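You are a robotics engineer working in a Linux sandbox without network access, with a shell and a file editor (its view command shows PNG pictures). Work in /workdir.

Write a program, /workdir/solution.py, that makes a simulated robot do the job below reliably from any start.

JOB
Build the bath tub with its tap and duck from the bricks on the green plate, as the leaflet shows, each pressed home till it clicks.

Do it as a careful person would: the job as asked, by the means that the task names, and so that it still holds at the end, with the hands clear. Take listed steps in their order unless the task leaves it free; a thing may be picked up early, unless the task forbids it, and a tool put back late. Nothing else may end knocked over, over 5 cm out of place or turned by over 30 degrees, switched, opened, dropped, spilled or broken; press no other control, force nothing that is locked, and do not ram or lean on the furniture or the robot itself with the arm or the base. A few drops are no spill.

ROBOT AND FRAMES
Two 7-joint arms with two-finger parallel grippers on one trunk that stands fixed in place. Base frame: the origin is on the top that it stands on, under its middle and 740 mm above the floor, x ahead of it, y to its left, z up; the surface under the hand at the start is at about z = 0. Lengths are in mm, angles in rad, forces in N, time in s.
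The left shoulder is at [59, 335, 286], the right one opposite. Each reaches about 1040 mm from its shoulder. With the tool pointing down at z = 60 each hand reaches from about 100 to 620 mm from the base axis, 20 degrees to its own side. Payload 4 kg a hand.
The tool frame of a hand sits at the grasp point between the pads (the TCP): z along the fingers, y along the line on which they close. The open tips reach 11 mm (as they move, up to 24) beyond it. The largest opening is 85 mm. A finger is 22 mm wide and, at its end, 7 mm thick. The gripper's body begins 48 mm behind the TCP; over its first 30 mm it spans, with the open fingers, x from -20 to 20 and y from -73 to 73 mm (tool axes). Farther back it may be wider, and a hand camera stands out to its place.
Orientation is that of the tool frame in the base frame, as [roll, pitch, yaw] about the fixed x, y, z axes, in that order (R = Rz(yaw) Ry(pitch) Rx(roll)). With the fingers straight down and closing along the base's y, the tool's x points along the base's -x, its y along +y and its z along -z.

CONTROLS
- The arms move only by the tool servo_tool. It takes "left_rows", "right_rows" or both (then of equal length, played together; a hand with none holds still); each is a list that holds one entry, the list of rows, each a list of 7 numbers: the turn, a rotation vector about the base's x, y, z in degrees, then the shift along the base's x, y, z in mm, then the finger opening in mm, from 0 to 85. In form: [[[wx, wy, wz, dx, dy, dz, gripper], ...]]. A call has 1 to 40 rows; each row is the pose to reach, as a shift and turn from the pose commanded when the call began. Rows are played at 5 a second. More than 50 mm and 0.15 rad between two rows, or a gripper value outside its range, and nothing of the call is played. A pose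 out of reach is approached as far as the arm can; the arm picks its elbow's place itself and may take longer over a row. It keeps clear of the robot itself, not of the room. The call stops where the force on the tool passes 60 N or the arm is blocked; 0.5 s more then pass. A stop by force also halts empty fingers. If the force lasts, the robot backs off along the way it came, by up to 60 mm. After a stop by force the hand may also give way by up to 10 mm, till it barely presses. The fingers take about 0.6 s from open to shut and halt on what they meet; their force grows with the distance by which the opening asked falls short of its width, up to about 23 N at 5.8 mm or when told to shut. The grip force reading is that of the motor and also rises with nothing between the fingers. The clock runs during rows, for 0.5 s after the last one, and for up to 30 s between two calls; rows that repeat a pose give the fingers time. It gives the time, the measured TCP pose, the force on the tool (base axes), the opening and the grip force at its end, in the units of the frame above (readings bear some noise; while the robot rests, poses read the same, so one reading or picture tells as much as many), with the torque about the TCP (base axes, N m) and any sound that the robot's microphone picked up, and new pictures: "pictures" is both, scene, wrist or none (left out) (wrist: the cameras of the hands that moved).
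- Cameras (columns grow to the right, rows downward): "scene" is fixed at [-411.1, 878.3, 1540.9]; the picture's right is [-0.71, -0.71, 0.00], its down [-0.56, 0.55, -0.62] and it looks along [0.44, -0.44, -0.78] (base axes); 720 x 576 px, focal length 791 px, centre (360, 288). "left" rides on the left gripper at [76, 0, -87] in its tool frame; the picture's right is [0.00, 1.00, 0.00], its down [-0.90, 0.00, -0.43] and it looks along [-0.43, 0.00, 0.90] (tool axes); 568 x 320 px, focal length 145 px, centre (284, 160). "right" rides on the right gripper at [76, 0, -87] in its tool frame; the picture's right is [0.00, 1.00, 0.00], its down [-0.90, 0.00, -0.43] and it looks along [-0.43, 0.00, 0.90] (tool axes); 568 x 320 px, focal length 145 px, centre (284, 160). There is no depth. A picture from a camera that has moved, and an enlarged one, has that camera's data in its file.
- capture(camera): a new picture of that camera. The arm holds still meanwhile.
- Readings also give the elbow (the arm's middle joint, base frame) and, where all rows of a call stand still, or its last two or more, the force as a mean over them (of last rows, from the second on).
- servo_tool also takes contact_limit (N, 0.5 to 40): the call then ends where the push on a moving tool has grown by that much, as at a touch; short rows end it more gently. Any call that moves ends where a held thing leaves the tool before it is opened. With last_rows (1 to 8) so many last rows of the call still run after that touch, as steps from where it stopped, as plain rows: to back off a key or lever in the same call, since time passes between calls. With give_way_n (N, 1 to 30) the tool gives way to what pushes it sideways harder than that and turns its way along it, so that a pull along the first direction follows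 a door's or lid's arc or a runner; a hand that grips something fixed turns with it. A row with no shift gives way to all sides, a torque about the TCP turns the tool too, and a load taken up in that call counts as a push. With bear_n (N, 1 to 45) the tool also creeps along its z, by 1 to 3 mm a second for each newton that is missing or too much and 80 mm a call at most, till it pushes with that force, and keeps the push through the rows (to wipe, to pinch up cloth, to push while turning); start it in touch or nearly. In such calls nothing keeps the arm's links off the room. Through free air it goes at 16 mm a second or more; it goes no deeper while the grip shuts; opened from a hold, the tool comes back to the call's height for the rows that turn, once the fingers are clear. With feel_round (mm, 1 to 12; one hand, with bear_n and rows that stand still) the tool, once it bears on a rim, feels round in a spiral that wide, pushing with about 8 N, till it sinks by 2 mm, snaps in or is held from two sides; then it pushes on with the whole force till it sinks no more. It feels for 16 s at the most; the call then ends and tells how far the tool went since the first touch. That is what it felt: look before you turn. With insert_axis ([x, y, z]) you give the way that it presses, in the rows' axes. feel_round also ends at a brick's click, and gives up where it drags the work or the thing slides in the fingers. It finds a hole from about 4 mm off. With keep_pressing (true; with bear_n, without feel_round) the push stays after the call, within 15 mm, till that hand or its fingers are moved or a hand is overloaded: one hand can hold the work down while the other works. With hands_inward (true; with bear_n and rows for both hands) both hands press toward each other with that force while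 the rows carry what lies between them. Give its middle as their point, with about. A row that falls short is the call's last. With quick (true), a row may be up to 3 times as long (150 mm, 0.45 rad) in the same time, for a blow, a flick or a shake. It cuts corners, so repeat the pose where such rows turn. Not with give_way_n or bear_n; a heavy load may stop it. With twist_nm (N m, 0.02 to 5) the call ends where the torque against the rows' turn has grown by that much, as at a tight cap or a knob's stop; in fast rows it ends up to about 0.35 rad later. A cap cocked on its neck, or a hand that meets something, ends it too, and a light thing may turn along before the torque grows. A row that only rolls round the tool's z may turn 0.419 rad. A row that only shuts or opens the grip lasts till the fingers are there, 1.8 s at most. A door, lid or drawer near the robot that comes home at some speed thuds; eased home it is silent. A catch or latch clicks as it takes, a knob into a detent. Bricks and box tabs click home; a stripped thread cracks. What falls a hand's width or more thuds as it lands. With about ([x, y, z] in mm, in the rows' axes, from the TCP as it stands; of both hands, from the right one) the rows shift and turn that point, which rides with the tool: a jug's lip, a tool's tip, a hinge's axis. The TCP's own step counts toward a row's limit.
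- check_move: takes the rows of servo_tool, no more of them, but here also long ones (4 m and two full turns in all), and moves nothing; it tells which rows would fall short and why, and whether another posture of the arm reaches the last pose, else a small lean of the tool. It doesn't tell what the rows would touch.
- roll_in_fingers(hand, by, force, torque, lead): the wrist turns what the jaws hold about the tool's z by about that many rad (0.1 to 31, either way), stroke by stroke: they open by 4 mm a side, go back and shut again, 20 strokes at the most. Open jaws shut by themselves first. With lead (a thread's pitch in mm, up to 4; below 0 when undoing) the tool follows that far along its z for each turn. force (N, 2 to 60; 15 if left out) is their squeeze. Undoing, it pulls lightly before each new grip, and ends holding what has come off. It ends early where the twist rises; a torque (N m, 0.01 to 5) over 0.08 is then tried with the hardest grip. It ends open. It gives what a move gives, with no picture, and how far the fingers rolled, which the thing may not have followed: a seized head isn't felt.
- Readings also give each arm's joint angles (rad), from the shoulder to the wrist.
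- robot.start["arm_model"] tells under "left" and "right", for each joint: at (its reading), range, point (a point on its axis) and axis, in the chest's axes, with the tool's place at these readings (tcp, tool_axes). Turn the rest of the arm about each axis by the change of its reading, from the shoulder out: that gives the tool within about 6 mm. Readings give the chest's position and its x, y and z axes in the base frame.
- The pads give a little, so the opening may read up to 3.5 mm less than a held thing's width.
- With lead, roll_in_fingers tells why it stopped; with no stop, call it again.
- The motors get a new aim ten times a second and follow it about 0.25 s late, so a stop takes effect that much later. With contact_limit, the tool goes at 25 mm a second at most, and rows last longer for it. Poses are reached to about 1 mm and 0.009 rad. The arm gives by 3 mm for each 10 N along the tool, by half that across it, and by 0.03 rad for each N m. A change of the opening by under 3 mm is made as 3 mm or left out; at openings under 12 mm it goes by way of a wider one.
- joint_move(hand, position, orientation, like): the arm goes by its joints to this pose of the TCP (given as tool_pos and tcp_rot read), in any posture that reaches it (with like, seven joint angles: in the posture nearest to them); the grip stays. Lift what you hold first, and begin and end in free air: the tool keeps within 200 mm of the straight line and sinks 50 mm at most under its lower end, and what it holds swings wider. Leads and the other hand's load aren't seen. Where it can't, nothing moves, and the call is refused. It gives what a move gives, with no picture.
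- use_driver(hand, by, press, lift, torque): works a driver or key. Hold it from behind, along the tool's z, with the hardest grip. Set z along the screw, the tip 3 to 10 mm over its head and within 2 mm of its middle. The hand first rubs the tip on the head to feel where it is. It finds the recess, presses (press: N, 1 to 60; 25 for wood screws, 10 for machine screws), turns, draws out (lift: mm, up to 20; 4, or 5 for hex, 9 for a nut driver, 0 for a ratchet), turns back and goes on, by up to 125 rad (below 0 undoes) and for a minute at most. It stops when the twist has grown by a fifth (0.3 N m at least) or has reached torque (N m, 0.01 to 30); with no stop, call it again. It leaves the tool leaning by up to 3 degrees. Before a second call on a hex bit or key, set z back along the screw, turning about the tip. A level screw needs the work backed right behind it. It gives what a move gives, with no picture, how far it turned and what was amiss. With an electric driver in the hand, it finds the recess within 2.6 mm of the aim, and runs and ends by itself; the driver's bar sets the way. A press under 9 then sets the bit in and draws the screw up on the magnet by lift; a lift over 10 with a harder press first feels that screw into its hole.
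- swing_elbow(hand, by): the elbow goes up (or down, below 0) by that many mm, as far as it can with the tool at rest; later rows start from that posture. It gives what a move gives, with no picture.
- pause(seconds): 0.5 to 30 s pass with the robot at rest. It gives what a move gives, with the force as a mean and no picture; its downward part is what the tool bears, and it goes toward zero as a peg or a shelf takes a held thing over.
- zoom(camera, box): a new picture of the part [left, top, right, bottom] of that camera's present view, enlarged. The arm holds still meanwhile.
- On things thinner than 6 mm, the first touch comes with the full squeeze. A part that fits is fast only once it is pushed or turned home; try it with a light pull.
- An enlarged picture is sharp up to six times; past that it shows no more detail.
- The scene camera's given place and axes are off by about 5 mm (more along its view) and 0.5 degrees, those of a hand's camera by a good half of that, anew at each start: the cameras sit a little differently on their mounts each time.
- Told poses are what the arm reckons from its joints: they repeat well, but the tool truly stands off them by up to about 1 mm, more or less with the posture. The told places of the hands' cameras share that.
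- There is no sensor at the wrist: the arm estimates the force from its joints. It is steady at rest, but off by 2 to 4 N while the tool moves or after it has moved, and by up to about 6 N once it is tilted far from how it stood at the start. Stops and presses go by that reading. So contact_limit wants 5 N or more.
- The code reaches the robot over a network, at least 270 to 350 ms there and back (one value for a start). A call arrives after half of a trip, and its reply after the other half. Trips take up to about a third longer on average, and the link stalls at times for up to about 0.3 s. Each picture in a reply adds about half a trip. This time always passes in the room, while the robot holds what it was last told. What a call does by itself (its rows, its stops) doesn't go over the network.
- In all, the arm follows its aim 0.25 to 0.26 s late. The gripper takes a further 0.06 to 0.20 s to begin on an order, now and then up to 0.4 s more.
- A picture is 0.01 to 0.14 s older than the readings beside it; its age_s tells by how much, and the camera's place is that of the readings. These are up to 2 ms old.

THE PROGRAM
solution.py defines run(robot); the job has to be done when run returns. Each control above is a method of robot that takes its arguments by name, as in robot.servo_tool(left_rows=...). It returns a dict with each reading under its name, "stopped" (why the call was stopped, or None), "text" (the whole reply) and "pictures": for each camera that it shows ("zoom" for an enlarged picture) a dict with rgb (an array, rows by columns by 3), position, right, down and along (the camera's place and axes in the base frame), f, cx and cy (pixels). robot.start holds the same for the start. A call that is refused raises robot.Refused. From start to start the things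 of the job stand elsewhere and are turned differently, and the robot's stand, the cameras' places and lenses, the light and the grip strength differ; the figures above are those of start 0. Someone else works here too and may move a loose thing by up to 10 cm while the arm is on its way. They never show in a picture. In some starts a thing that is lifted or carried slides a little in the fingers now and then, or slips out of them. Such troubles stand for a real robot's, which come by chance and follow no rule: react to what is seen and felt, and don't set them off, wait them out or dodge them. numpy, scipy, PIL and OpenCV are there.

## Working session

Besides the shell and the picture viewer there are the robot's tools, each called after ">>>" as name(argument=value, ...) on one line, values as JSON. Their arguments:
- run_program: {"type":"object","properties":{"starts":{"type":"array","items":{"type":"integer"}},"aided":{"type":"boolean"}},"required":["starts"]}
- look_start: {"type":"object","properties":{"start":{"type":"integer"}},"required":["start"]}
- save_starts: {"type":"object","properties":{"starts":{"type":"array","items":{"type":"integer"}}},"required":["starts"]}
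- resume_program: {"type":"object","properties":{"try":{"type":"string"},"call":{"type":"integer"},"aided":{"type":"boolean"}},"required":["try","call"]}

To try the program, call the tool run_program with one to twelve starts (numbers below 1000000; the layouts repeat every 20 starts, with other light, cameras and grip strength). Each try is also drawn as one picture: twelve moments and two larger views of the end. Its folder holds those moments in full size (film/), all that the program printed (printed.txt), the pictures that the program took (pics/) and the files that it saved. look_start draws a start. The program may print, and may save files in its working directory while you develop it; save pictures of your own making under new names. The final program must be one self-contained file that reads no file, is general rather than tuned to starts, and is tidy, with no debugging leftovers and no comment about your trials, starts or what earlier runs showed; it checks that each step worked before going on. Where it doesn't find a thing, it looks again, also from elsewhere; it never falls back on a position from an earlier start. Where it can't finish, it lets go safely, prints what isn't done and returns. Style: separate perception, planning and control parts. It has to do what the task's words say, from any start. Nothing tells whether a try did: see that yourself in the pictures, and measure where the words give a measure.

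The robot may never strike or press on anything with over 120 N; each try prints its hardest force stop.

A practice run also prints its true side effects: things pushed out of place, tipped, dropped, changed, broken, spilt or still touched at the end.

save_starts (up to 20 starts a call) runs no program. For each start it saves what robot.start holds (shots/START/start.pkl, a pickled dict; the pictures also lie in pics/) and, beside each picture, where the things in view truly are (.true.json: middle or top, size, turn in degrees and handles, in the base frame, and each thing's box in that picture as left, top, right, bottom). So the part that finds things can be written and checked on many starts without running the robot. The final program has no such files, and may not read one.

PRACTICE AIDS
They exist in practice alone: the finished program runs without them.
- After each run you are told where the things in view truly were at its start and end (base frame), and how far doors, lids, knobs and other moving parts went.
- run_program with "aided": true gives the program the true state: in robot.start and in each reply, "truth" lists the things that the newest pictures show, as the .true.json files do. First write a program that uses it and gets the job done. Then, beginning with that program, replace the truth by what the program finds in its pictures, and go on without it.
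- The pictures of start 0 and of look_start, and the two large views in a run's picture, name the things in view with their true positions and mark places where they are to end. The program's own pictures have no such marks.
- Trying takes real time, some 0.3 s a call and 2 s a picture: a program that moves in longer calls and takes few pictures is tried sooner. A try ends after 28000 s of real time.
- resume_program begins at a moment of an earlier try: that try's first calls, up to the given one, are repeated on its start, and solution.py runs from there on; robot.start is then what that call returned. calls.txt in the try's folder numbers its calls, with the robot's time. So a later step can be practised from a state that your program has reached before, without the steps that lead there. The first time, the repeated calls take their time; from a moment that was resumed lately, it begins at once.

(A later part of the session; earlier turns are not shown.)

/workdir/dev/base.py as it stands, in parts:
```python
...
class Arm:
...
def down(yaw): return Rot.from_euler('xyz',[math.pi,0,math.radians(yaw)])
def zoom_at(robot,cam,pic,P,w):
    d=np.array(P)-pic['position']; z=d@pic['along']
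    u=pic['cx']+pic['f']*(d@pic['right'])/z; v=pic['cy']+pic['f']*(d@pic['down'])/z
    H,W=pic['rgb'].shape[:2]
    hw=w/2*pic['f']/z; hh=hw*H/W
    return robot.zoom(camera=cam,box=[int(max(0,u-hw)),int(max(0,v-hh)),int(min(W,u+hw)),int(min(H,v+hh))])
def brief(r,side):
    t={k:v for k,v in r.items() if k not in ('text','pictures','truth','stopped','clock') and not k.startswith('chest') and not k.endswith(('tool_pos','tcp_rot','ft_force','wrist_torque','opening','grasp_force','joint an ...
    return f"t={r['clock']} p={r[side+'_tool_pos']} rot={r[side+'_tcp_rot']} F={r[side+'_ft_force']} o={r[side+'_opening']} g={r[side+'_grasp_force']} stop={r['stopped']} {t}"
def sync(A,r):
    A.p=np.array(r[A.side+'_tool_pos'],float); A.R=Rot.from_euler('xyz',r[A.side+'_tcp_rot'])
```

```bash
cd /workdir; d=$(ls -d runs/* | tail -1); echo $d; cat $d/log.txt | cut -c1-600
```

```text
runs/006_start0
z36 t=71.2 p=[360.0, 32.5, 40.2] rot=[3.14, -0.002, 1.939] F=[-1.2, -0.7, 9.9] o=31.5 g=23.4 stop=None ({'left_mean force': [-0.1, -0.88, 1.1], 'right_mean force': [-1.27, -0.72, 9.81]}, [])
clock: 71.2
left_tool_pos: [380.1, 400.2, 300.4]
left_tcp_rot: [3.142, -0.002, -3.141]
left_ft_force: [0.1, -1.0, 1.0]
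left_mean force: [-0.1, -0.88, 1.1]
left_wrist_torque: [0.28, -0.08, 0.0]
left_opening: 85.1
left_grasp_force: 0.1
left_joint angles: [-1.288, 0.265, -1.309, 1.785, 0.265, 1.299, 3.056]
left_elbow: [78.9, 433.3, 694.0]
right_tool_pos: [360.0, 32.5, 40.2]
right_tcp_rot: [3.14, -0.002, 1.939]
right_ft_force: [-1.2, -0.7, 9.9]
right_mean force: [-1.27, -0.72, 9.81]
right_wrist_torque: [-0.22, -0.08, -0.02]
right_opening: 31.5
right_grasp_force: 23.4
right_joint angles: [0.572, 0.792, -0.475, 1.752, 0.515, 0.721, 0.618]
right_elbow: [314.2, -173.8, 583.0]
right joints allow a turn about the tool's z of: [5.061, -2.967]
chest position: [-0.0, 0.0, 285.8]
chest axes: [[1.0, 0.0, 0.0001], [0.0, 1.0, 0.0], [-0.0001, 0.0, 1.0]]
z33 t=72.6 p=[360.1, 32.5, 40.2] rot=[3.14, -0.002, 1.939] F=[-2.4, -2.4, 16.4] o=31.5 g=22.8 stop=None ({'left_mean force': [-0.13, -0.91, 1.12], 'right_mean force': [-2.42, -2.4, 16.39]}, [])
z30 t=74.1 p=[360.1, 32.5, 40.1] rot=[3.14, -0.002, 1.939] F=[-3.5, -3.9, 22.5] o=31.5 g=23.4 stop=None ({'left_mean force': [-0.12, -0.91, 1.1], 'right_mean force': [-3.57, -3.96, 22.63]}, [])
z27 t=75.5 p=[360.1, 32.6, 40.1] rot=[3.14, -0.002, 1.939] F=[-4.6, -5.3, 28.7] o=31.5 g=23.0 stop=None ({'left_mean force': [-0.1, -0.91, 1.12], 'right_mean force': [-4.61, -5.46, 28.65]}, [])
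z24 t=76.9 p=[360.1, 32.6, 40.1] rot=[3.14, 0.0, 1.939] F=[-5.7, -7.0, 34.8] o=31.5 g=22.7 stop=None ({'left_mean force': [-0.11, -0.94, 1.15], 'right_mean force': [-5.72, -7.04, 34.93]}, [])
z21 t=78.4 p=[360.2, 32.7, 40.1] rot=[3.14, 0.0, 1.939] F=[-6.8, -8.6, 40.8] o=31.5 g=22.5 stop=None ({'left_mean force': [-0.13, -0.93, 1.15], 'right_mean force': [-6.77, -8.48, 41.11]}, [])
open t=80.7 p=[360.1, 32.5, 40.1] rot=[3.14, -0.002, 1.939] F=[-0.5, 1.3, 0.0] o=50.4 g=0.1 stop=None ({'left_mean force': [-0.05, -1.03, 1.21], 'right_mean force': [-0.61, 1.3, 0.31]}, [])
up t=81.9 p=[359.8, 32.3, 71.5] rot=[3.138, -0.002, 1.939] F=[-0.9, 1.1, -1.1] o=50.4 g=0.1 stop=None ({}, [])
[{'name': 'green base plate', 'centre': [343.0, 77.0, 11.0], 'size': [192.0, 96.0, 11.0], 'yaw': 110.0, 'tilt': 0, 'foot_top_z': [6.0, 17.0]}, {'name': 'pink round brick', 'centre': [352.0, 457.0, 12.0], 'size': [32.0, 32.0, 23.0], 'yaw': -102.0, 'tilt': 0, 'foot_top_z': [0.0, 23.0]}, {'name': 'pink round brick', 'centre': [360.0, 32.0, 25.0], 'size': [32.0, 32.0, 23.0], 'yaw': 110.0, 'tilt': 0, 'foot_top_z': [13.0, 37.0]}]
```

```bash
cd /workdir
sed -i "s/'elbow','z of'/'elbow','z of','mean force'/" dev/base.py
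cat dev/base.py > solution.py; cat >> solution.py <<'E'
STEPS=[('pink round',2,2,0,19.2),('pink round',8,2,0,19.2),('white two-by-eight',2,8,19.2,19.2),('white two-by-four',1,4,38.4,19.2),('white two-by-two',5,2,38.4,19.2),('white two-by-four',7,4,38.4,19.2),
('light blue',3,4,57.6,6.4),('light blue',7,4,57.6,6.4),('grey round',1,2,57.6,19.2),('grey round',1,2,76.8,19.2),('grey two-by-three',1,3,96,6.4),('yellow two-by-three',7,3,64,19.2),('orange',6,3,83.2,6.4),('yellow two-by-two',7,2,89.6,19.2)]
def wrap(a): return (a+180)%360-180
def run(robot):
    f=open('log.txt','w')
    arms={s:Arm(robot,s) for s in('left','right')}
    base={'left':np.array([60,330]),'right':np.array([60,-330])}
    def P(n,r): print(n,brief(r,A.side),file=f,flush=True); return r
    T=[t for t in robot.start['truth']]
    plate=[t for t in T if 'green' in t['name']][0]
    def bearing(s,p): return math.degrees(math.atan2(p[1]-base[s][1],p[0]-base[s][0]))
    yaw={'left':-180.,'right':180.}
    def go(A,p,y,tilt=None,**kw):
        b=bearing(A.side,p); y=b+wrap(y-b)
        n=int(abs(y-yaw[A.side])//100)+1; p0=A.p.copy(); y0=yaw[A.side]
        for k in range(1,n+1):
            r=A.go(p0+(np.array(p)-p0)*k/n,down(y0+(y-y0)*k/n),**(kw if k==n else {}))
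        yaw[A.side]=y
        return r
    def best(s,p,y): 
        b=bearing(s,p); return min([y,y+180],key=lambda a:abs(wrap(a-b)))
    park={'left':[300,600,300],'right':[300,-600,300]}
    for s in arms:
        go(arms[s],[arms[s].p[0],arms[s].p[1],330],180); go(arms[s],park[s],bearing(s,park[s]))
    last=None
    for k,(name,c0,n,z0,h) in enumerate(STEPS):
        t=[t for t in T if t['name'].startswith(name)][0]; T.remove(t)
        c=np.array(t['centre'],float)
        s=min([s for s in arms if 255<np.linalg.norm(c[:2]-base[s])<700],key=lambda s:np.linalg.norm(c[:2]-base[s]))
        if last and last!=s: go(arms[last],park[last],bearing(last,park[last]))
        last=s; A=arms[s]
        print('=====',k,name,t,file=f)
        zb=(t['foot_top_z'][0]+t['foot_top_z'][1])/2-(h+4.3)/2
        up=7 if h>10 else 1.2
        y=best(s,c,t['yaw'])
        if c[0]>450: y=t['yaw'] if abs(wrap(t['yaw']))>90 else t['yaw']+180
        go(A,[c[0],c[1],200],y,g=48)
        r=P('hover',A.go([c[0],c[1],90],pictures='wrist')); pic=r['pictures'][s]
        zoom_at(robot,s,pic,c,200)
        P('down',A.go([c[0],c[1],zb+up+23.3],step=15,hold=2))
        P('close',A.go(g=0,hold=3))
        r=P('lift',A.go([c[0],c[1],200],step=25,pictures='wrist'))
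        zoom_at(robot,s,r['pictures'][s],A.p+[0,0,-15],150)
        a=math.radians(110.5); u=np.array([math.cos(a),math.sin(a),0]); 
        tg=np.array([343,77,0])+u*16*(c0+n/2-6); zt=12.4+z0+up+23.3
        go(A,tg+[0,0,200],best(s,tg,110.5))
        off=u*2 if k in(4,5,7) else (-u*2 if k==8 else u*0)
        r=P('over',A.go(tg+off+[0,0,zt+30],pictures='wrist'))
        zoom_at(robot,s,r['pictures'][s],tg+[0,0,zt-15],220)
        A.go(tg+off+[0,0,zt+6],step=8)
        r=P('near',A.go(tg+[0,0,zt+6],hold=1))
        e=tg+[0,0,zt+6]-r[s+'_tool_pos']; tg=tg+e*[1,1,0]
        done=False
        for dz in (3,0,-3,-6,-9,-12,-15):
            r=P(f'dz{dz} (home {zt:.1f})',A.go(tg+[0,0,zt+dz],hold=1))
            if 'click' in r['text']: done=True; break
        if not done:
            A.go(tg+[0,0,zt+6],hold=1)
            r=P('feel',A.go(hold=5,bear_n=25,feel_round=4))
        sync(A,r)
        r=P('open',A.go(g=48,hold=2))
        sync(A,r)
        r=P('up',A.go(tg+[0,0,zt+60],down(yaw[s]),pictures='wrist'))
        zoom_at(robot,s,r['pictures'][s],tg+[0,0,zt-15],260)
        print('   ',[(x['name'],x['centre'],x['yaw'],x['tilt'],x['foot_top_z']) for x in r['truth'] if np.linalg.norm(np.array(x['centre'][:2])-tg[:2])<5 or 'green' in x['name']],tg,file=f,flush=True)
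        A.go(tg+[0,0,220])
E
```

```text
(no output)
```

>>> run_program(starts=[0], aided=true)

```text
start 0: the program crashed; ended at 670 s after 341 calls; force stops 1, the hardest at 62 N; side effects: none; picture: runs/007_start0/film.png
truly, at the start (base frame, mm): green base plate middle [343.0, 77.0, 11.0], turned 111.0 degrees; pink round brick middle [352.0, 457.0, 12.0], turned -102.0 degrees; pink round brick middle [281.0, -112.0, 18.0], turned 137.0 degrees; white two-by-eight brick middle [415.0, -252.0, 18.0], turned 127.0 degrees; white two-by-four brick middle [319.0, 245.0, 18.0], turned 92.0 degrees; white two-by-two brick middle [429.0, 218.0, 18.0], turned 70.0 degrees; white two-by-four brick middle [318.0, -328.0, 18.0], turned -5.0 degrees; light blue two-by-four building plate middle [318.0, -186.0, 11.0], turned 91.0 degrees; light blue two-by-four building plate middle [484.0, 364.0, 11.0], turned -73.0 degrees; grey round brick middle [186.0, 173.0, 12.0], turned 88.0 degrees; grey round brick middle [262.0, -246.0, 18.0], turned 30.0 degrees; grey two-by-three building plate middle [236.0, 314.0, 11.0], turned 92.0 degrees; yellow two-by-three brick middle [409.0, 322.0, 18.0], turned 128.0 degrees; orange two-by-three building plate middle [202.0, -199.0, 8.0], turned 112.0 degrees; yellow two-by-two brick middle [185.0, 239.0, 12.0], turned 12.0 degrees; brick tub leaflet middle [626.0, 305.0, 133.0], turned -91.0 degrees
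truly, at the end (base frame, mm): green base plate middle [355.0, 81.0, 11.0], turned 110.0 degrees; white two-by-four brick middle [339.0, 126.0, 63.0], turned 110.0 degrees; light blue two-by-four building plate middle [360.0, 65.0, 80.0], turned 110.0 degrees; grey two-by-three building plate middle [373.0, 27.0, 118.0], turned 111.0 degrees; yellow two-by-three brick middle [334.0, 113.0, 96.0], turned 109.0 degrees; orange two-by-three building plate middle [339.0, 98.0, 109.0], turned 109.0 degrees; play board middle [362.0, 1.0, 3.0], turned -90.0 degrees; purple t-shirt middle [626.0, -272.0, 31.0], its own corners (two of the hem, then the upper outer ends) [[594.0, -283.0, 9.0], [620.0, -290.0, 1.0], [684.0, -358.0, 1.0], [599.0, -172.0, 2.0]], the middle of its top edge [670.0, -255.0, 2.0], 21% lying open
Traceback (most recent call last):
  File "solution.py", line 77, in run
    zoom_at(robot,s,r['pictures'][s],tg+[0,0,zt-15],220)
    ~~~~~~~^^^^^^^^^^^^^^^^^^^^^^^^^^^^^^^^^^^^^^^^^^^^^
  File "solution.py", line 23, in zoom_at
    return robot.zoom(camera=cam,box=[int(max(0,u-hw)),int(max(0,v-hh)),int(min(W,u+hw)),int(min(H,v+hh))])
           ~~~~~~~~~~^^^^^^^^^^^^^^^^^^^^^^^^^^^^^^^^^^^^^^^^^^^^^^^^^^^^^^^^^^^^^^^^^^^^^^^^^^^^^^^^^^^^^^
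Refused: -435 is not a number from 0 to 320
```

```bash
cd /workdir; d=$(ls -d runs/* | tail -1); echo $d; cat $d/log.txt | grep -v -E "^(hover|lift|over|down|up|open)" | sed -e 's/rot=\[[^]]*\]//; s/stop=None//; s/({}, \[\])//; s/t=[0-9.]* //; s/o=31.5 g=2[0-9.]*//' | cut -c1-260 | head -90
```

```text
runs/007_start0
===== 0 pink round {'name': 'pink round brick', 'centre': [352.0, 457.0, 12.0], 'size': [32.0, 32.0, 23.0], 'yaw': -102.0, 'tilt': 0, 'foot_top_z': [0.0, 23.0]}
close p=[352.1, 457.2, 29.7]  F=[-1.1, -1.2, 3.6]   
near p=[359.2, 31.9, 48.9]  F=[-0.5, 0.7, 2.1]   
dz3 (home 42.7) p=[360.4, 32.6, 45.5]  F=[-0.4, 0.0, 2.6]   
dz0 (home 42.7) p=[360.4, 32.5, 45.1]  F=[-1.5, 1.1, 8.9]   
dz-3 (home 42.7) p=[360.8, 32.3, 44.4]  F=[-2.0, 2.0, 12.6]   
dz-6 (home 42.7) p=[360.9, 32.7, 41.9]  F=[-2.1, 2.6, 14.7]   ({'heard': 'click'}, [])
    [('green base plate', [344.0, 77.0, 11.0], 111.0, 0, [6.0, 17.0]), ('pink round brick', [361.0, 32.0, 24.0], 110.0, 0, [12.0, 36.0])] [360.4199086   32.17946983   0.        ]
===== 1 pink round {'name': 'pink round brick', 'centre': [281.0, -112.0, 18.0], 'size': [32.0, 32.0, 23.0], 'yaw': 137.0, 'tilt': 0, 'foot_top_z': [6.0, 29.0]}
close p=[280.7, -111.8, 35.9]  F=[0.2, 2.1, -1.2]   
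near p=[326.0, 121.8, 48.9]  F=[-1.2, 0.6, 0.1]   
dz3 (home 42.7) p=[326.0, 122.0, 46.7]  F=[0.1, -0.5, 3.0]   
dz0 (home 42.7) p=[326.0, 122.0, 46.7]  F=[-0.7, -2.0, 8.4]   
dz-3 (home 42.7) p=[326.0, 122.2, 46.6]  F=[-1.5, -3.6, 13.9]   
dz-6 (home 42.7) p=[325.9, 122.9, 46.1]  F=[-1.5, -3.9, 17.5]   
dz-9 (home 42.7) p=[325.6, 123.3, 44.8]  F=[-1.4, -4.2, 20.6] o=32.0 g=22.6  
dz-12 (home 42.7) p=[325.6, 123.5, 44.1]  F=[-1.6, -5.5, 23.8] o=32.0 g=22.8  
dz-15 (home 42.7) p=[326.0, 123.8, 43.4]  F=[-1.9, -6.6, 27.4] o=32.0 g=22.9  
feel p=[326.3, 122.9, 40.3]  F=[0.3, 0.9, 5.9]   ({'the right tool went since the first touch': [-0.3, 0.7, -2.7]}, [])
    [('green base plate', [344.0, 78.0, 11.0], 110.0, 0, [6.0, 17.0]), ('pink round brick', [327.0, 123.0, 25.0], -71.0, 2, [12.0, 37.0])] [326.3800914  122.12053017   0.        ]
===== 2 white two-by-eight {'name': 'white two-by-eight brick', 'centre': [415.0, -252.0, 18.0], 'size': [128.0, 32.0, 23.0], 'yaw': 127.0, 'tilt': 0, 'foot_top_z': [6.0, 29.0]}
close p=[414.9, -252.8, 31.9]  F=[-1.1, 1.7, 1.0]   
near p=[342.7, 75.7, 63.1]  F=[-0.8, 2.7, 0.5]   
dz3 (home 61.9) p=[343.4, 77.8, 61.9]  F=[-0.5, 0.4, 1.8]   
dz0 (home 61.9) p=[343.4, 77.9, 61.6]  F=[-1.1, -1.5, 7.7]   
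dz-3 (home 61.9) p=[343.4, 78.0, 61.4]  F=[-1.9, -3.1, 13.7]   
dz-6 (home 61.9) p=[343.1, 78.1, 59.5]  F=[-1.9, -1.9, 16.4]   
dz-9 (home 61.9) p=[343.4, 78.5, 57.4]  F=[-2.0, -2.9, 18.4]   ({'heard': 'click, click'}, [])
    [('green base plate', [343.0, 78.0, 11.0], 110.0, 0, [6.0, 17.0]), ('white two-by-eight brick', [343.0, 78.0, 43.0], -70.0, 0, [32.0, 55.0])] [343.3  78.3   0. ]
===== 3 white two-by-four {'name': 'white two-by-four brick', 'centre': [319.0, 245.0, 18.0], 'size': [64.0, 32.0, 23.0], 'yaw': 92.0, 'tilt': 0, 'foot_top_z': [6.0, 29.0]}
close p=[318.5, 244.9, 30.7]  F=[0.5, 0.2, 2.5]   
near p=[359.4, 31.8, 82.0]  F=[-0.3, -0.6, 1.8]   
dz3 (home 81.1) p=[360.3, 31.9, 79.4]  F=[-1.5, -1.2, 3.9]   
dz0 (home 81.1) p=[360.4, 31.9, 79.3]  F=[-2.1, -0.9, 8.9]   
dz-3 (home 81.1) p=[360.3, 31.9, 79.1]  F=[-4.0, 0.9, 15.6]   
dz-6 (home 81.1) p=[360.3, 31.7, 76.5]  F=[-3.0, 0.3, 16.9]   
dz-9 (home 81.1) p=[360.2, 31.6, 75.0]  F=[-3.0, 0.2, 19.1]   
dz-12 (home 81.1) p=[360.6, 31.4, 72.4]  F=[-2.4, 0.9, 20.6]   ({'heard': 'click'}, [])
    [('green base plate', [344.0, 77.0, 11.0], 110.0, 0, [6.0, 17.0]), ('pink round brick', [361.0, 32.0, 24.0], 110.0, 0, [12.0, 36.0]), ('white two-by-four brick', [361.0, 32.0, 63.0], 110.0, 0, [51.0, 75.0])] [360.2199086   32.27946983   0.        ]
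===== 4 white two-by-two {'name': 'white two-by-two brick', 'centre': [429.0, 218.0, 18.0], 'size': [32.0, 32.0, 23.0], 'yaw': 70.0, 'tilt': 0, 'foot_top_z': [6.0, 29.0]}
close p=[428.7, 218.9, 29.3]  F=[-1.9, 1.0, 6.2]   
near p=[342.5, 77.4, 78.1]  F=[-0.6, -0.1, 1.0]   
dz3 (home 81.1) p=[342.4, 77.3, 78.1]  F=[-1.9, 0.7, 8.0]   
dz0 (home 81.1) p=[342.5, 77.3, 78.0]  F=[-3.2, 1.9, 15.0]   
dz-3 (home 81.1) p=[342.6, 77.3, 77.9]  F=[-3.8, 2.9, 19.9]   
dz-6 (home 81.1) p=[343.0, 76.7, 75.4]  F=[-4.3, 3.0, 21.6]   
dz-9 (home 81.1) p=[343.3, 76.2, 73.1]  F=[-4.4, 3.7, 24.1]   
dz-12 (home 81.1) p=[343.5, 76.1, 72.6]  F=[-6.1, 4.7, 30.1]   
dz-15 (home 81.1) p=[344.4, 76.6, 71.3]  F=[-5.4, 6.1, 33.6]   
feel p=[343.0, 77.1, 72.0]  F=[-1.2, -1.6, 9.3]   ({'the left tool went since the first touch': [0.7, 1.0, -0.5]}, [])
    [('green base plate', [343.0, 76.0, 11.0], 110.0, 0, [6.0, 17.0]), ('white two-by-eight brick', [343.0, 76.0, 43.0], -70.0, 0, [32.0, 55.0]), ('white two-by-two brick', [343.0, 76.0, 66.0], -70.0, 0, [54.0, 78.0])] [343.5  76.6   0. ]
===== 5 white two-by-four {'name': 'white two-by-four brick', 'centre': [318.0, -328.0, 18.0], 'size': [64.0, 32.0, 23.0], 'yaw': -5.0, 'tilt': 0, 'foot_top_z': [6.0, 29.0]}
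close p=[318.0, -329.9, 29.4]  F=[-3.0, -1.8, 6.9] o=32.0 g=22.6  
near p=[326.4, 120.6, 78.4]  F=[-0.8, 2.5, 0.5]   
dz3 (home 81.1) p=[326.5, 122.2, 78.4]  F=[-1.2, -0.8, 5.3]   
dz0 (home 81.1) p=[326.5, 122.3, 78.4]  F=[-2.3, -2.4, 10.8]   
dz-3 (home 81.1) p=[326.5, 122.4, 78.3]  F=[-2.9, -3.9, 16.2]   
dz-6 (home 81.1) p=[326.6, 123.0, 77.6]  F=[-1.9, -4.4, 21.3]   
dz-9 (home 81.1) p=[326.7, 123.4, 72.8]  F=[-0.9, -1.3, 17.0]   
dz-12 (home 81.1) p=[326.7, 123.5, 72.6]  F=[-3.0, -2.4, 21.6]   
dz-15 (home 81.1) p=[326.7, 123.6, 72.3]  F=[-2.5, -2.8, 26.4]   
feel p=[326.1, 123.4, 72.2]  F=[-0.1, 1.4, 8.3]   ({'the right tool went since the first touch': [-0.6, 0.8, 0.0]}, [])
    [('green base plate', [342.0, 78.0, 11.0], 110.0, 0, [6.0, 17.0]), ('pink round brick', [326.0, 123.0, 24.0], -70.0, 0, [12.0, 36.0]), ('white two-by-four brick', [326.0, 123.0, 63.0], 110.0, 0, [51.0, 75.0])] [325.9800914  123.32053017   0.        ]
===== 6 light blue {'name': 'light blue two-by-four building plate', 'centre': [318.0, -186.0, 11.0], 'size': [64.0, 32.0, 11.0], 'yaw': 91.0, 'tilt': 0, 'foot_top_z': [6.0, 17.0]}
close p=[318.2, -187.0, 29.3]  F=[-1.6, -0.2, 11.5]   
near p=[349.3, 60.4, 100.3]  F=[-0.5, -0.6, 10.1]   
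dz3 (home 94.5) p=[349.3, 61.3, 97.6]  F=[-0.4, -2.0, 11.2]   ({'heard': 'click'}, [])
    [('green base plate', [342.0, 78.0, 11.0], 110.0, 0, [6.0, 17.0]), ('light blue two-by-four building plate', [349.0, 63.0, 80.0], 111.0, 0, [74.0, 85.0])] [347.9066362   63.62648994   0.        ]
===== 7 light blue {'name': 'light blue two-by-four building plate', 'centre': [484.0, 364.0, 11.0], 'size': [64.0, 32.0, 11.0], 'yaw': -73.0, 'tilt': 9, 'foot_top_z': [0.0, 21.0]}
close p=[485.3, 364.5, 29.3]  F=[-0.1, -1.6, 9.1]   
near p=[325.8, 123.8, 99.0]  F=[-3.5, 2.8, 10.7]   
dz3 (home 94.5) p=[327.0, 121.3, 98.0]  F=[-4.1, 4.6, 15.2]   
dz0 (home 94.5) p=[326.9, 121.9, 97.1]  F=[-5.1, 4.1, 20.8]   ({'heard': 'click'}, [])
    [('green base plate', [346.0, 77.0, 11.0], 110.0, 0, [6.0, 17.0]), ('pink round brick', [330.0, 122.0, 24.0], -70.0, 0, [12.0, 36.0]), ('white two-by-four brick', [330.0, 122.0, 63.0], 110.0, 0, [51.0, 74.0]), ('light blue two-by-four building plate', [327
===== 8 grey round {'name': 'grey round brick', 'centre': [186.0, 173.0, 12.0], 'size': [32.0, 32.0, 23.0], 'yaw': 88.0, 'tilt': 0, 'foot_top_z': [0.0, 23.0]}
close p=[185.3, 173.5, 26.2]  F=[0.4, -0.1, 3.0]   
near p=[364.9, 17.4, 103.1]  F=[0.8, 0.8, 2.5]   
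dz3 (home 100.3) p=[365.1, 17.4, 102.8]  F=[-0.5, -0.4, 8.0]   
dz0 (home 100.3) p=[365.7, 17.9, 101.8]  F=[0.2, -0.8, 13.0]   
dz-3 (home 100.3) p=[365.9, 17.8, 101.4]  F=[-1.1, -1.4, 17.4]   
dz-6 (home 100.3) p=[366.0, 17.9, 101.3]  F=[-2.0, -3.7, 24.3]   
dz-9 (home 100.3) p=[366.1, 17.7, 101.3]  F=[-3.1, -5.2, 29.8]   
dz-12 (home 100.3) p=[366.6, 17.6, 101.0]  F=[-3.7, -6.3, 33.7]   
dz-15 (home 100.3) p=[367.2, 19.0, 92.0]  F=[0.5, -1.6, 21.1]   
feel p=[364.8, 18.1, 91.9]  F=[-2.6, 1.7, 6.4]   ({'the right tool went since the first touch': [0.0, 1.2, -0.2]}, [])
    [('green base plate', [342.0, 78.0, 11.0], 110.0, 0, [6.0, 17.0]), ('grey round brick', [365.0, 16.0, 85.0], 110.0, 12, [70.0, 99.0])] [365.9265448   16.70595978   0.        ]
===== 9 grey round {'name': 'grey round brick', 'centre': [262.0, -246.0, 18.0], 'size': [32.0, 32.0, 23.0], 'yaw': 30.0, 'tilt': 0, 'foot_top_z': [6.0, 29.0]}
close p=[261.9, -246.8, 29.6]  F=[-0.1, 0.0, 2.4]   
near p=[365.2, 16.2, 119.5]  F=[-0.3, -3.2, 2.5]   
dz3 (home 119.5) p=[365.7, 16.3, 118.2]  F=[-1.6, -4.2, 6.7]   
```

```bash
cd /workdir; d=runs/007_start0; grep -n -E "heard|=====|stop=[^N]" $d/log.txt | cut -c1-170 | sed -e 's/rot=\[[^]]*\]//' | tail -32; grep -E "^    \[" $d/log.txt | tail -4 | cut -c1-400;  python3 -c "
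from PIL import Image
import glob
f=sorted(glob.glob('$d/pics/*zoom.png')); print(len(f))
im=Image.new('RGB',(568*4,320*5))
for r,k in enumerate([2,3,7,9,12]):
  for i in range(4):
    im.paste(Image.open(f[k*4+i]),(i*568,r*320))
im.resize((1818,1280),Image.LANCZOS).save('/tmp/m0.png')"
```

```text
1:===== 0 pink round {'name': 'pink round brick', 'centre': [352.0, 457.0, 12.0], 'size': [32.0, 32.0, 23.0], 'yaw': -102.0, 'tilt': 0, 'foot_top_z': [0.0, 23.0]}
11:dz-6 (home 42.7) t=47.4 p=[360.9, 32.7, 41.9]  F=[-2.1, 2.6, 14.7] o=31.5 g=22.6 stop=None ({'heard': 'click'}, [])
15:===== 1 pink round {'name': 'pink round brick', 'centre': [281.0, -112.0, 18.0], 'size': [32.0, 32.0, 23.0], 'yaw': 137.0, 'tilt': 0, 'foot_top_z': [6.0, 29.0]}
33:===== 2 white two-by-eight {'name': 'white two-by-eight brick', 'centre': [415.0, -252.0, 18.0], 'size': [128.0, 32.0, 23.0], 'yaw': 127.0, 'tilt': 0, 'foot_top_z': [6
44:dz-9 (home 61.9) t=147.7 p=[343.4, 78.5, 57.4]  F=[-2.0, -2.9, 18.4] o=31.5 g=23.1 stop=None ({'heard': 'click, click'}, [])
48:===== 3 white two-by-four {'name': 'white two-by-four brick', 'centre': [319.0, 245.0, 18.0], 'size': [64.0, 32.0, 23.0], 'yaw': 92.0, 'tilt': 0, 'foot_top_z': [6.0, 2
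60:dz-12 (home 81.1) t=189.4 p=[360.6, 31.4, 72.4]  F=[-2.4, 0.9, 20.6] o=31.5 g=22.9 stop=None ({'heard': 'click'}, [])
64:===== 4 white two-by-two {'name': 'white two-by-two brick', 'centre': [429.0, 218.0, 18.0], 'size': [32.0, 32.0, 23.0], 'yaw': 70.0, 'tilt': 0, 'foot_top_z': [6.0, 29.
82:===== 5 white two-by-four {'name': 'white two-by-four brick', 'centre': [318.0, -328.0, 18.0], 'size': [64.0, 32.0, 23.0], 'yaw': -5.0, 'tilt': 0, 'foot_top_z': [6.0, 
100:===== 6 light blue {'name': 'light blue two-by-four building plate', 'centre': [318.0, -186.0, 11.0], 'size': [64.0, 32.0, 11.0], 'yaw': 91.0, 'tilt': 0, 'foot_top_z'
107:dz3 (home 94.5) t=334.4 p=[349.3, 61.3, 97.6]  F=[-0.4, -2.0, 11.2] o=31.5 g=22.8 stop=None ({'heard': 'click'}, [])
111:===== 7 light blue {'name': 'light blue two-by-four building plate', 'centre': [484.0, 364.0, 11.0], 'size': [64.0, 32.0, 11.0], 'yaw': -73.0, 'tilt': 9, 'foot_top_z'
119:dz0 (home 94.5) t=374.3 p=[326.9, 121.9, 97.1]  F=[-5.1, 4.1, 20.8] o=31.5 g=22.9 stop=None ({'heard': 'click'}, [])
123:===== 8 grey round {'name': 'grey round brick', 'centre': [186.0, 173.0, 12.0], 'size': [32.0, 32.0, 23.0], 'yaw': 88.0, 'tilt': 0, 'foot_top_z': [0.0, 23.0]}
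141:===== 9 grey round {'name': 'grey round brick', 'centre': [262.0, -246.0, 18.0], 'size': [32.0, 32.0, 23.0], 'yaw': 30.0, 'tilt': 0, 'foot_top_z': [6.0, 29.0]}
159:===== 10 grey two-by-three {'name': 'grey two-by-three building plate', 'centre': [236.0, 314.0, 11.0], 'size': [48.0, 32.0, 11.0], 'yaw': 92.0, 'tilt': 0, 'foot_top_
168:dz-3 (home 132.9) t=540.7 p=[363.9, 24.2, 135.1]  F=[-1.3, -1.1, 18.3] o=31.5 g=23.4 stop=None ({'heard': 'click'}, [])
172:===== 11 yellow two-by-three {'name': 'yellow two-by-three brick', 'centre': [409.0, 322.0, 18.0], 'size': [48.0, 32.0, 23.0], 'yaw': 128.0, 'tilt': 0, 'foot_top_z': 
190:===== 12 orange {'name': 'orange two-by-three building plate', 'centre': [202.0, -199.0, 8.0], 'size': [48.0, 32.0, 11.0], 'yaw': 112.0, 'tilt': 7, 'foot_top_z': [0.0
200:dz-6 (home 120.1) t=630.1 p=[335.6, 98.1, 137.1]  F=[0.2, 0.0, 6.0] o=25.3 g=22.5 stop=stopped in row 2 (left hand): the force on the tool
204:feel t=642.2 p=[339.3, 95.6, 132.8]  F=[-1.7, -0.2, 4.2] o=25.3 g=22.3 stop=stopped in row 6 (left hand): it sank and bears again, or is hel
208:===== 13 yellow two-by-two {'name': 'yellow two-by-two brick', 'centre': [185.0, 239.0, 12.0], 'size': [32.0, 32.0, 23.0], 'yaw': 12.0, 'tilt': 0, 'foot_top_z': [0.0,
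    [('green base plate', [344.0, 79.0, 11.0], 109.0, 0, [6.0, 17.0]), ('grey round brick', [366.0, 17.0, 85.0], 109.0, 12, [70.0, 100.0]), ('grey round brick', [365.0, 19.0, 106.0], 110.0, 2, [93.0, 118.0])] [365.6265448   17.90595978   0.        ]
    [('green base plate', [344.0, 79.0, 11.0], 109.0, 0, [6.0, 17.0]), ('grey two-by-three building plate', [363.0, 26.0, 118.0], 111.0, 2, [112.0, 124.0])] [361.7232267  25.0927148   0.       ]
    [('green base plate', [352.0, 81.0, 11.0], 110.0, 0, [6.0, 17.0]), ('yellow two-by-three brick', [330.0, 114.0, 96.0], 111.0, 0, [84.0, 108.0])] [329.5834095  115.33377514   0.        ]
    [('green base plate', [355.0, 81.0, 11.0], 110.0, 0, [6.0, 17.0])] [334.2900457  100.96026508   0.        ]
54
```

View /tmp/m0.png

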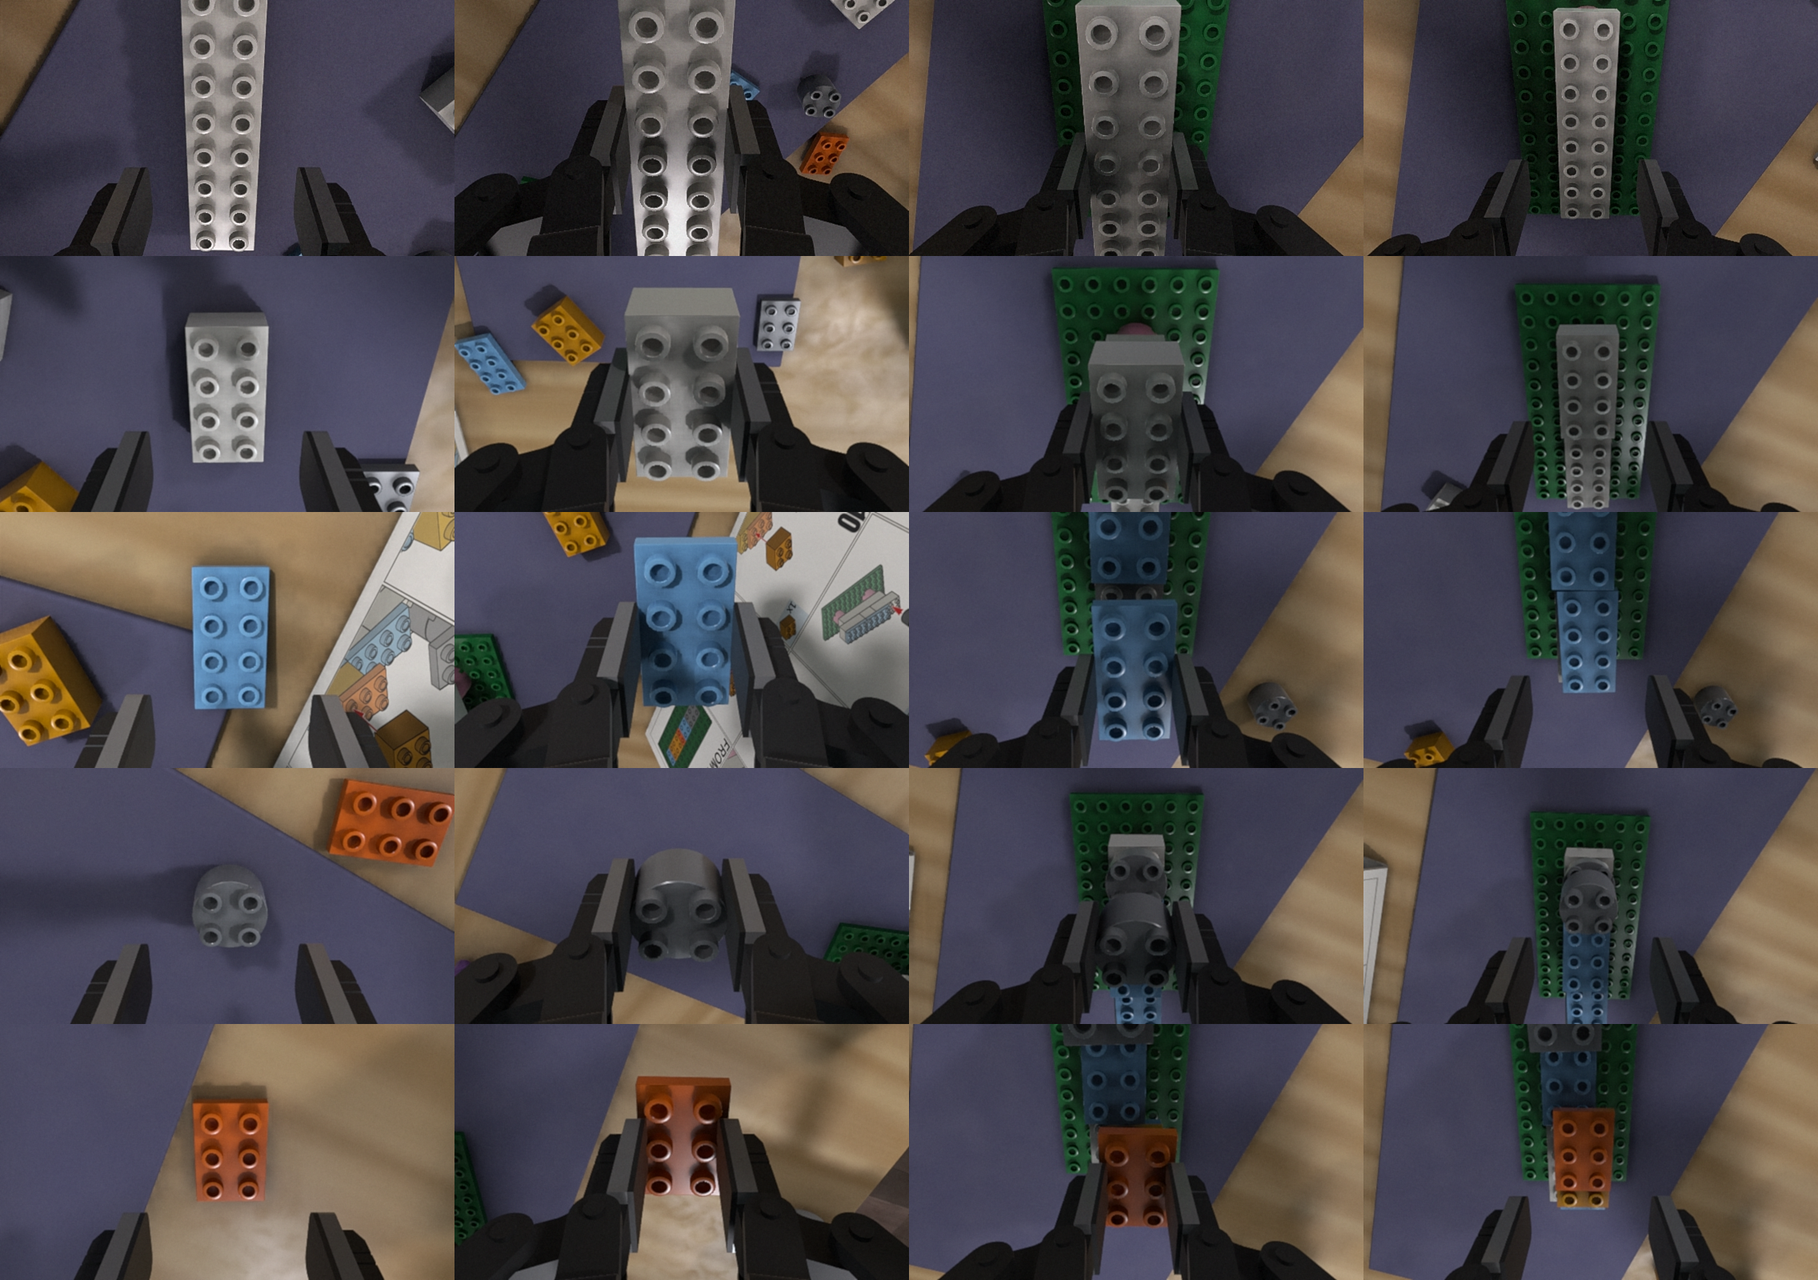

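```bash
cd /workdir
cat dev/base.py > solution.py; cat >> solution.py <<'E'
def run(robot):
    L=Arm(robot,'left'); A=Arm(robot,'right')
    R=Rot.from_euler('y',12,degrees=True)*down(180)
    for arm,y in((L,270),(A,-270)):
        arm.go([arm.p[0],arm.p[1],330]); arm.go([365,y,330],R)
    for arm in (L,A):
        s=arm.side
        robot.capture(camera=s)
        for v in (20,85,150):
            for u in (140,284):
                robot.zoom(camera=s,box=[u,v,u+142,v+80])
E
```

```text
(no output)
```

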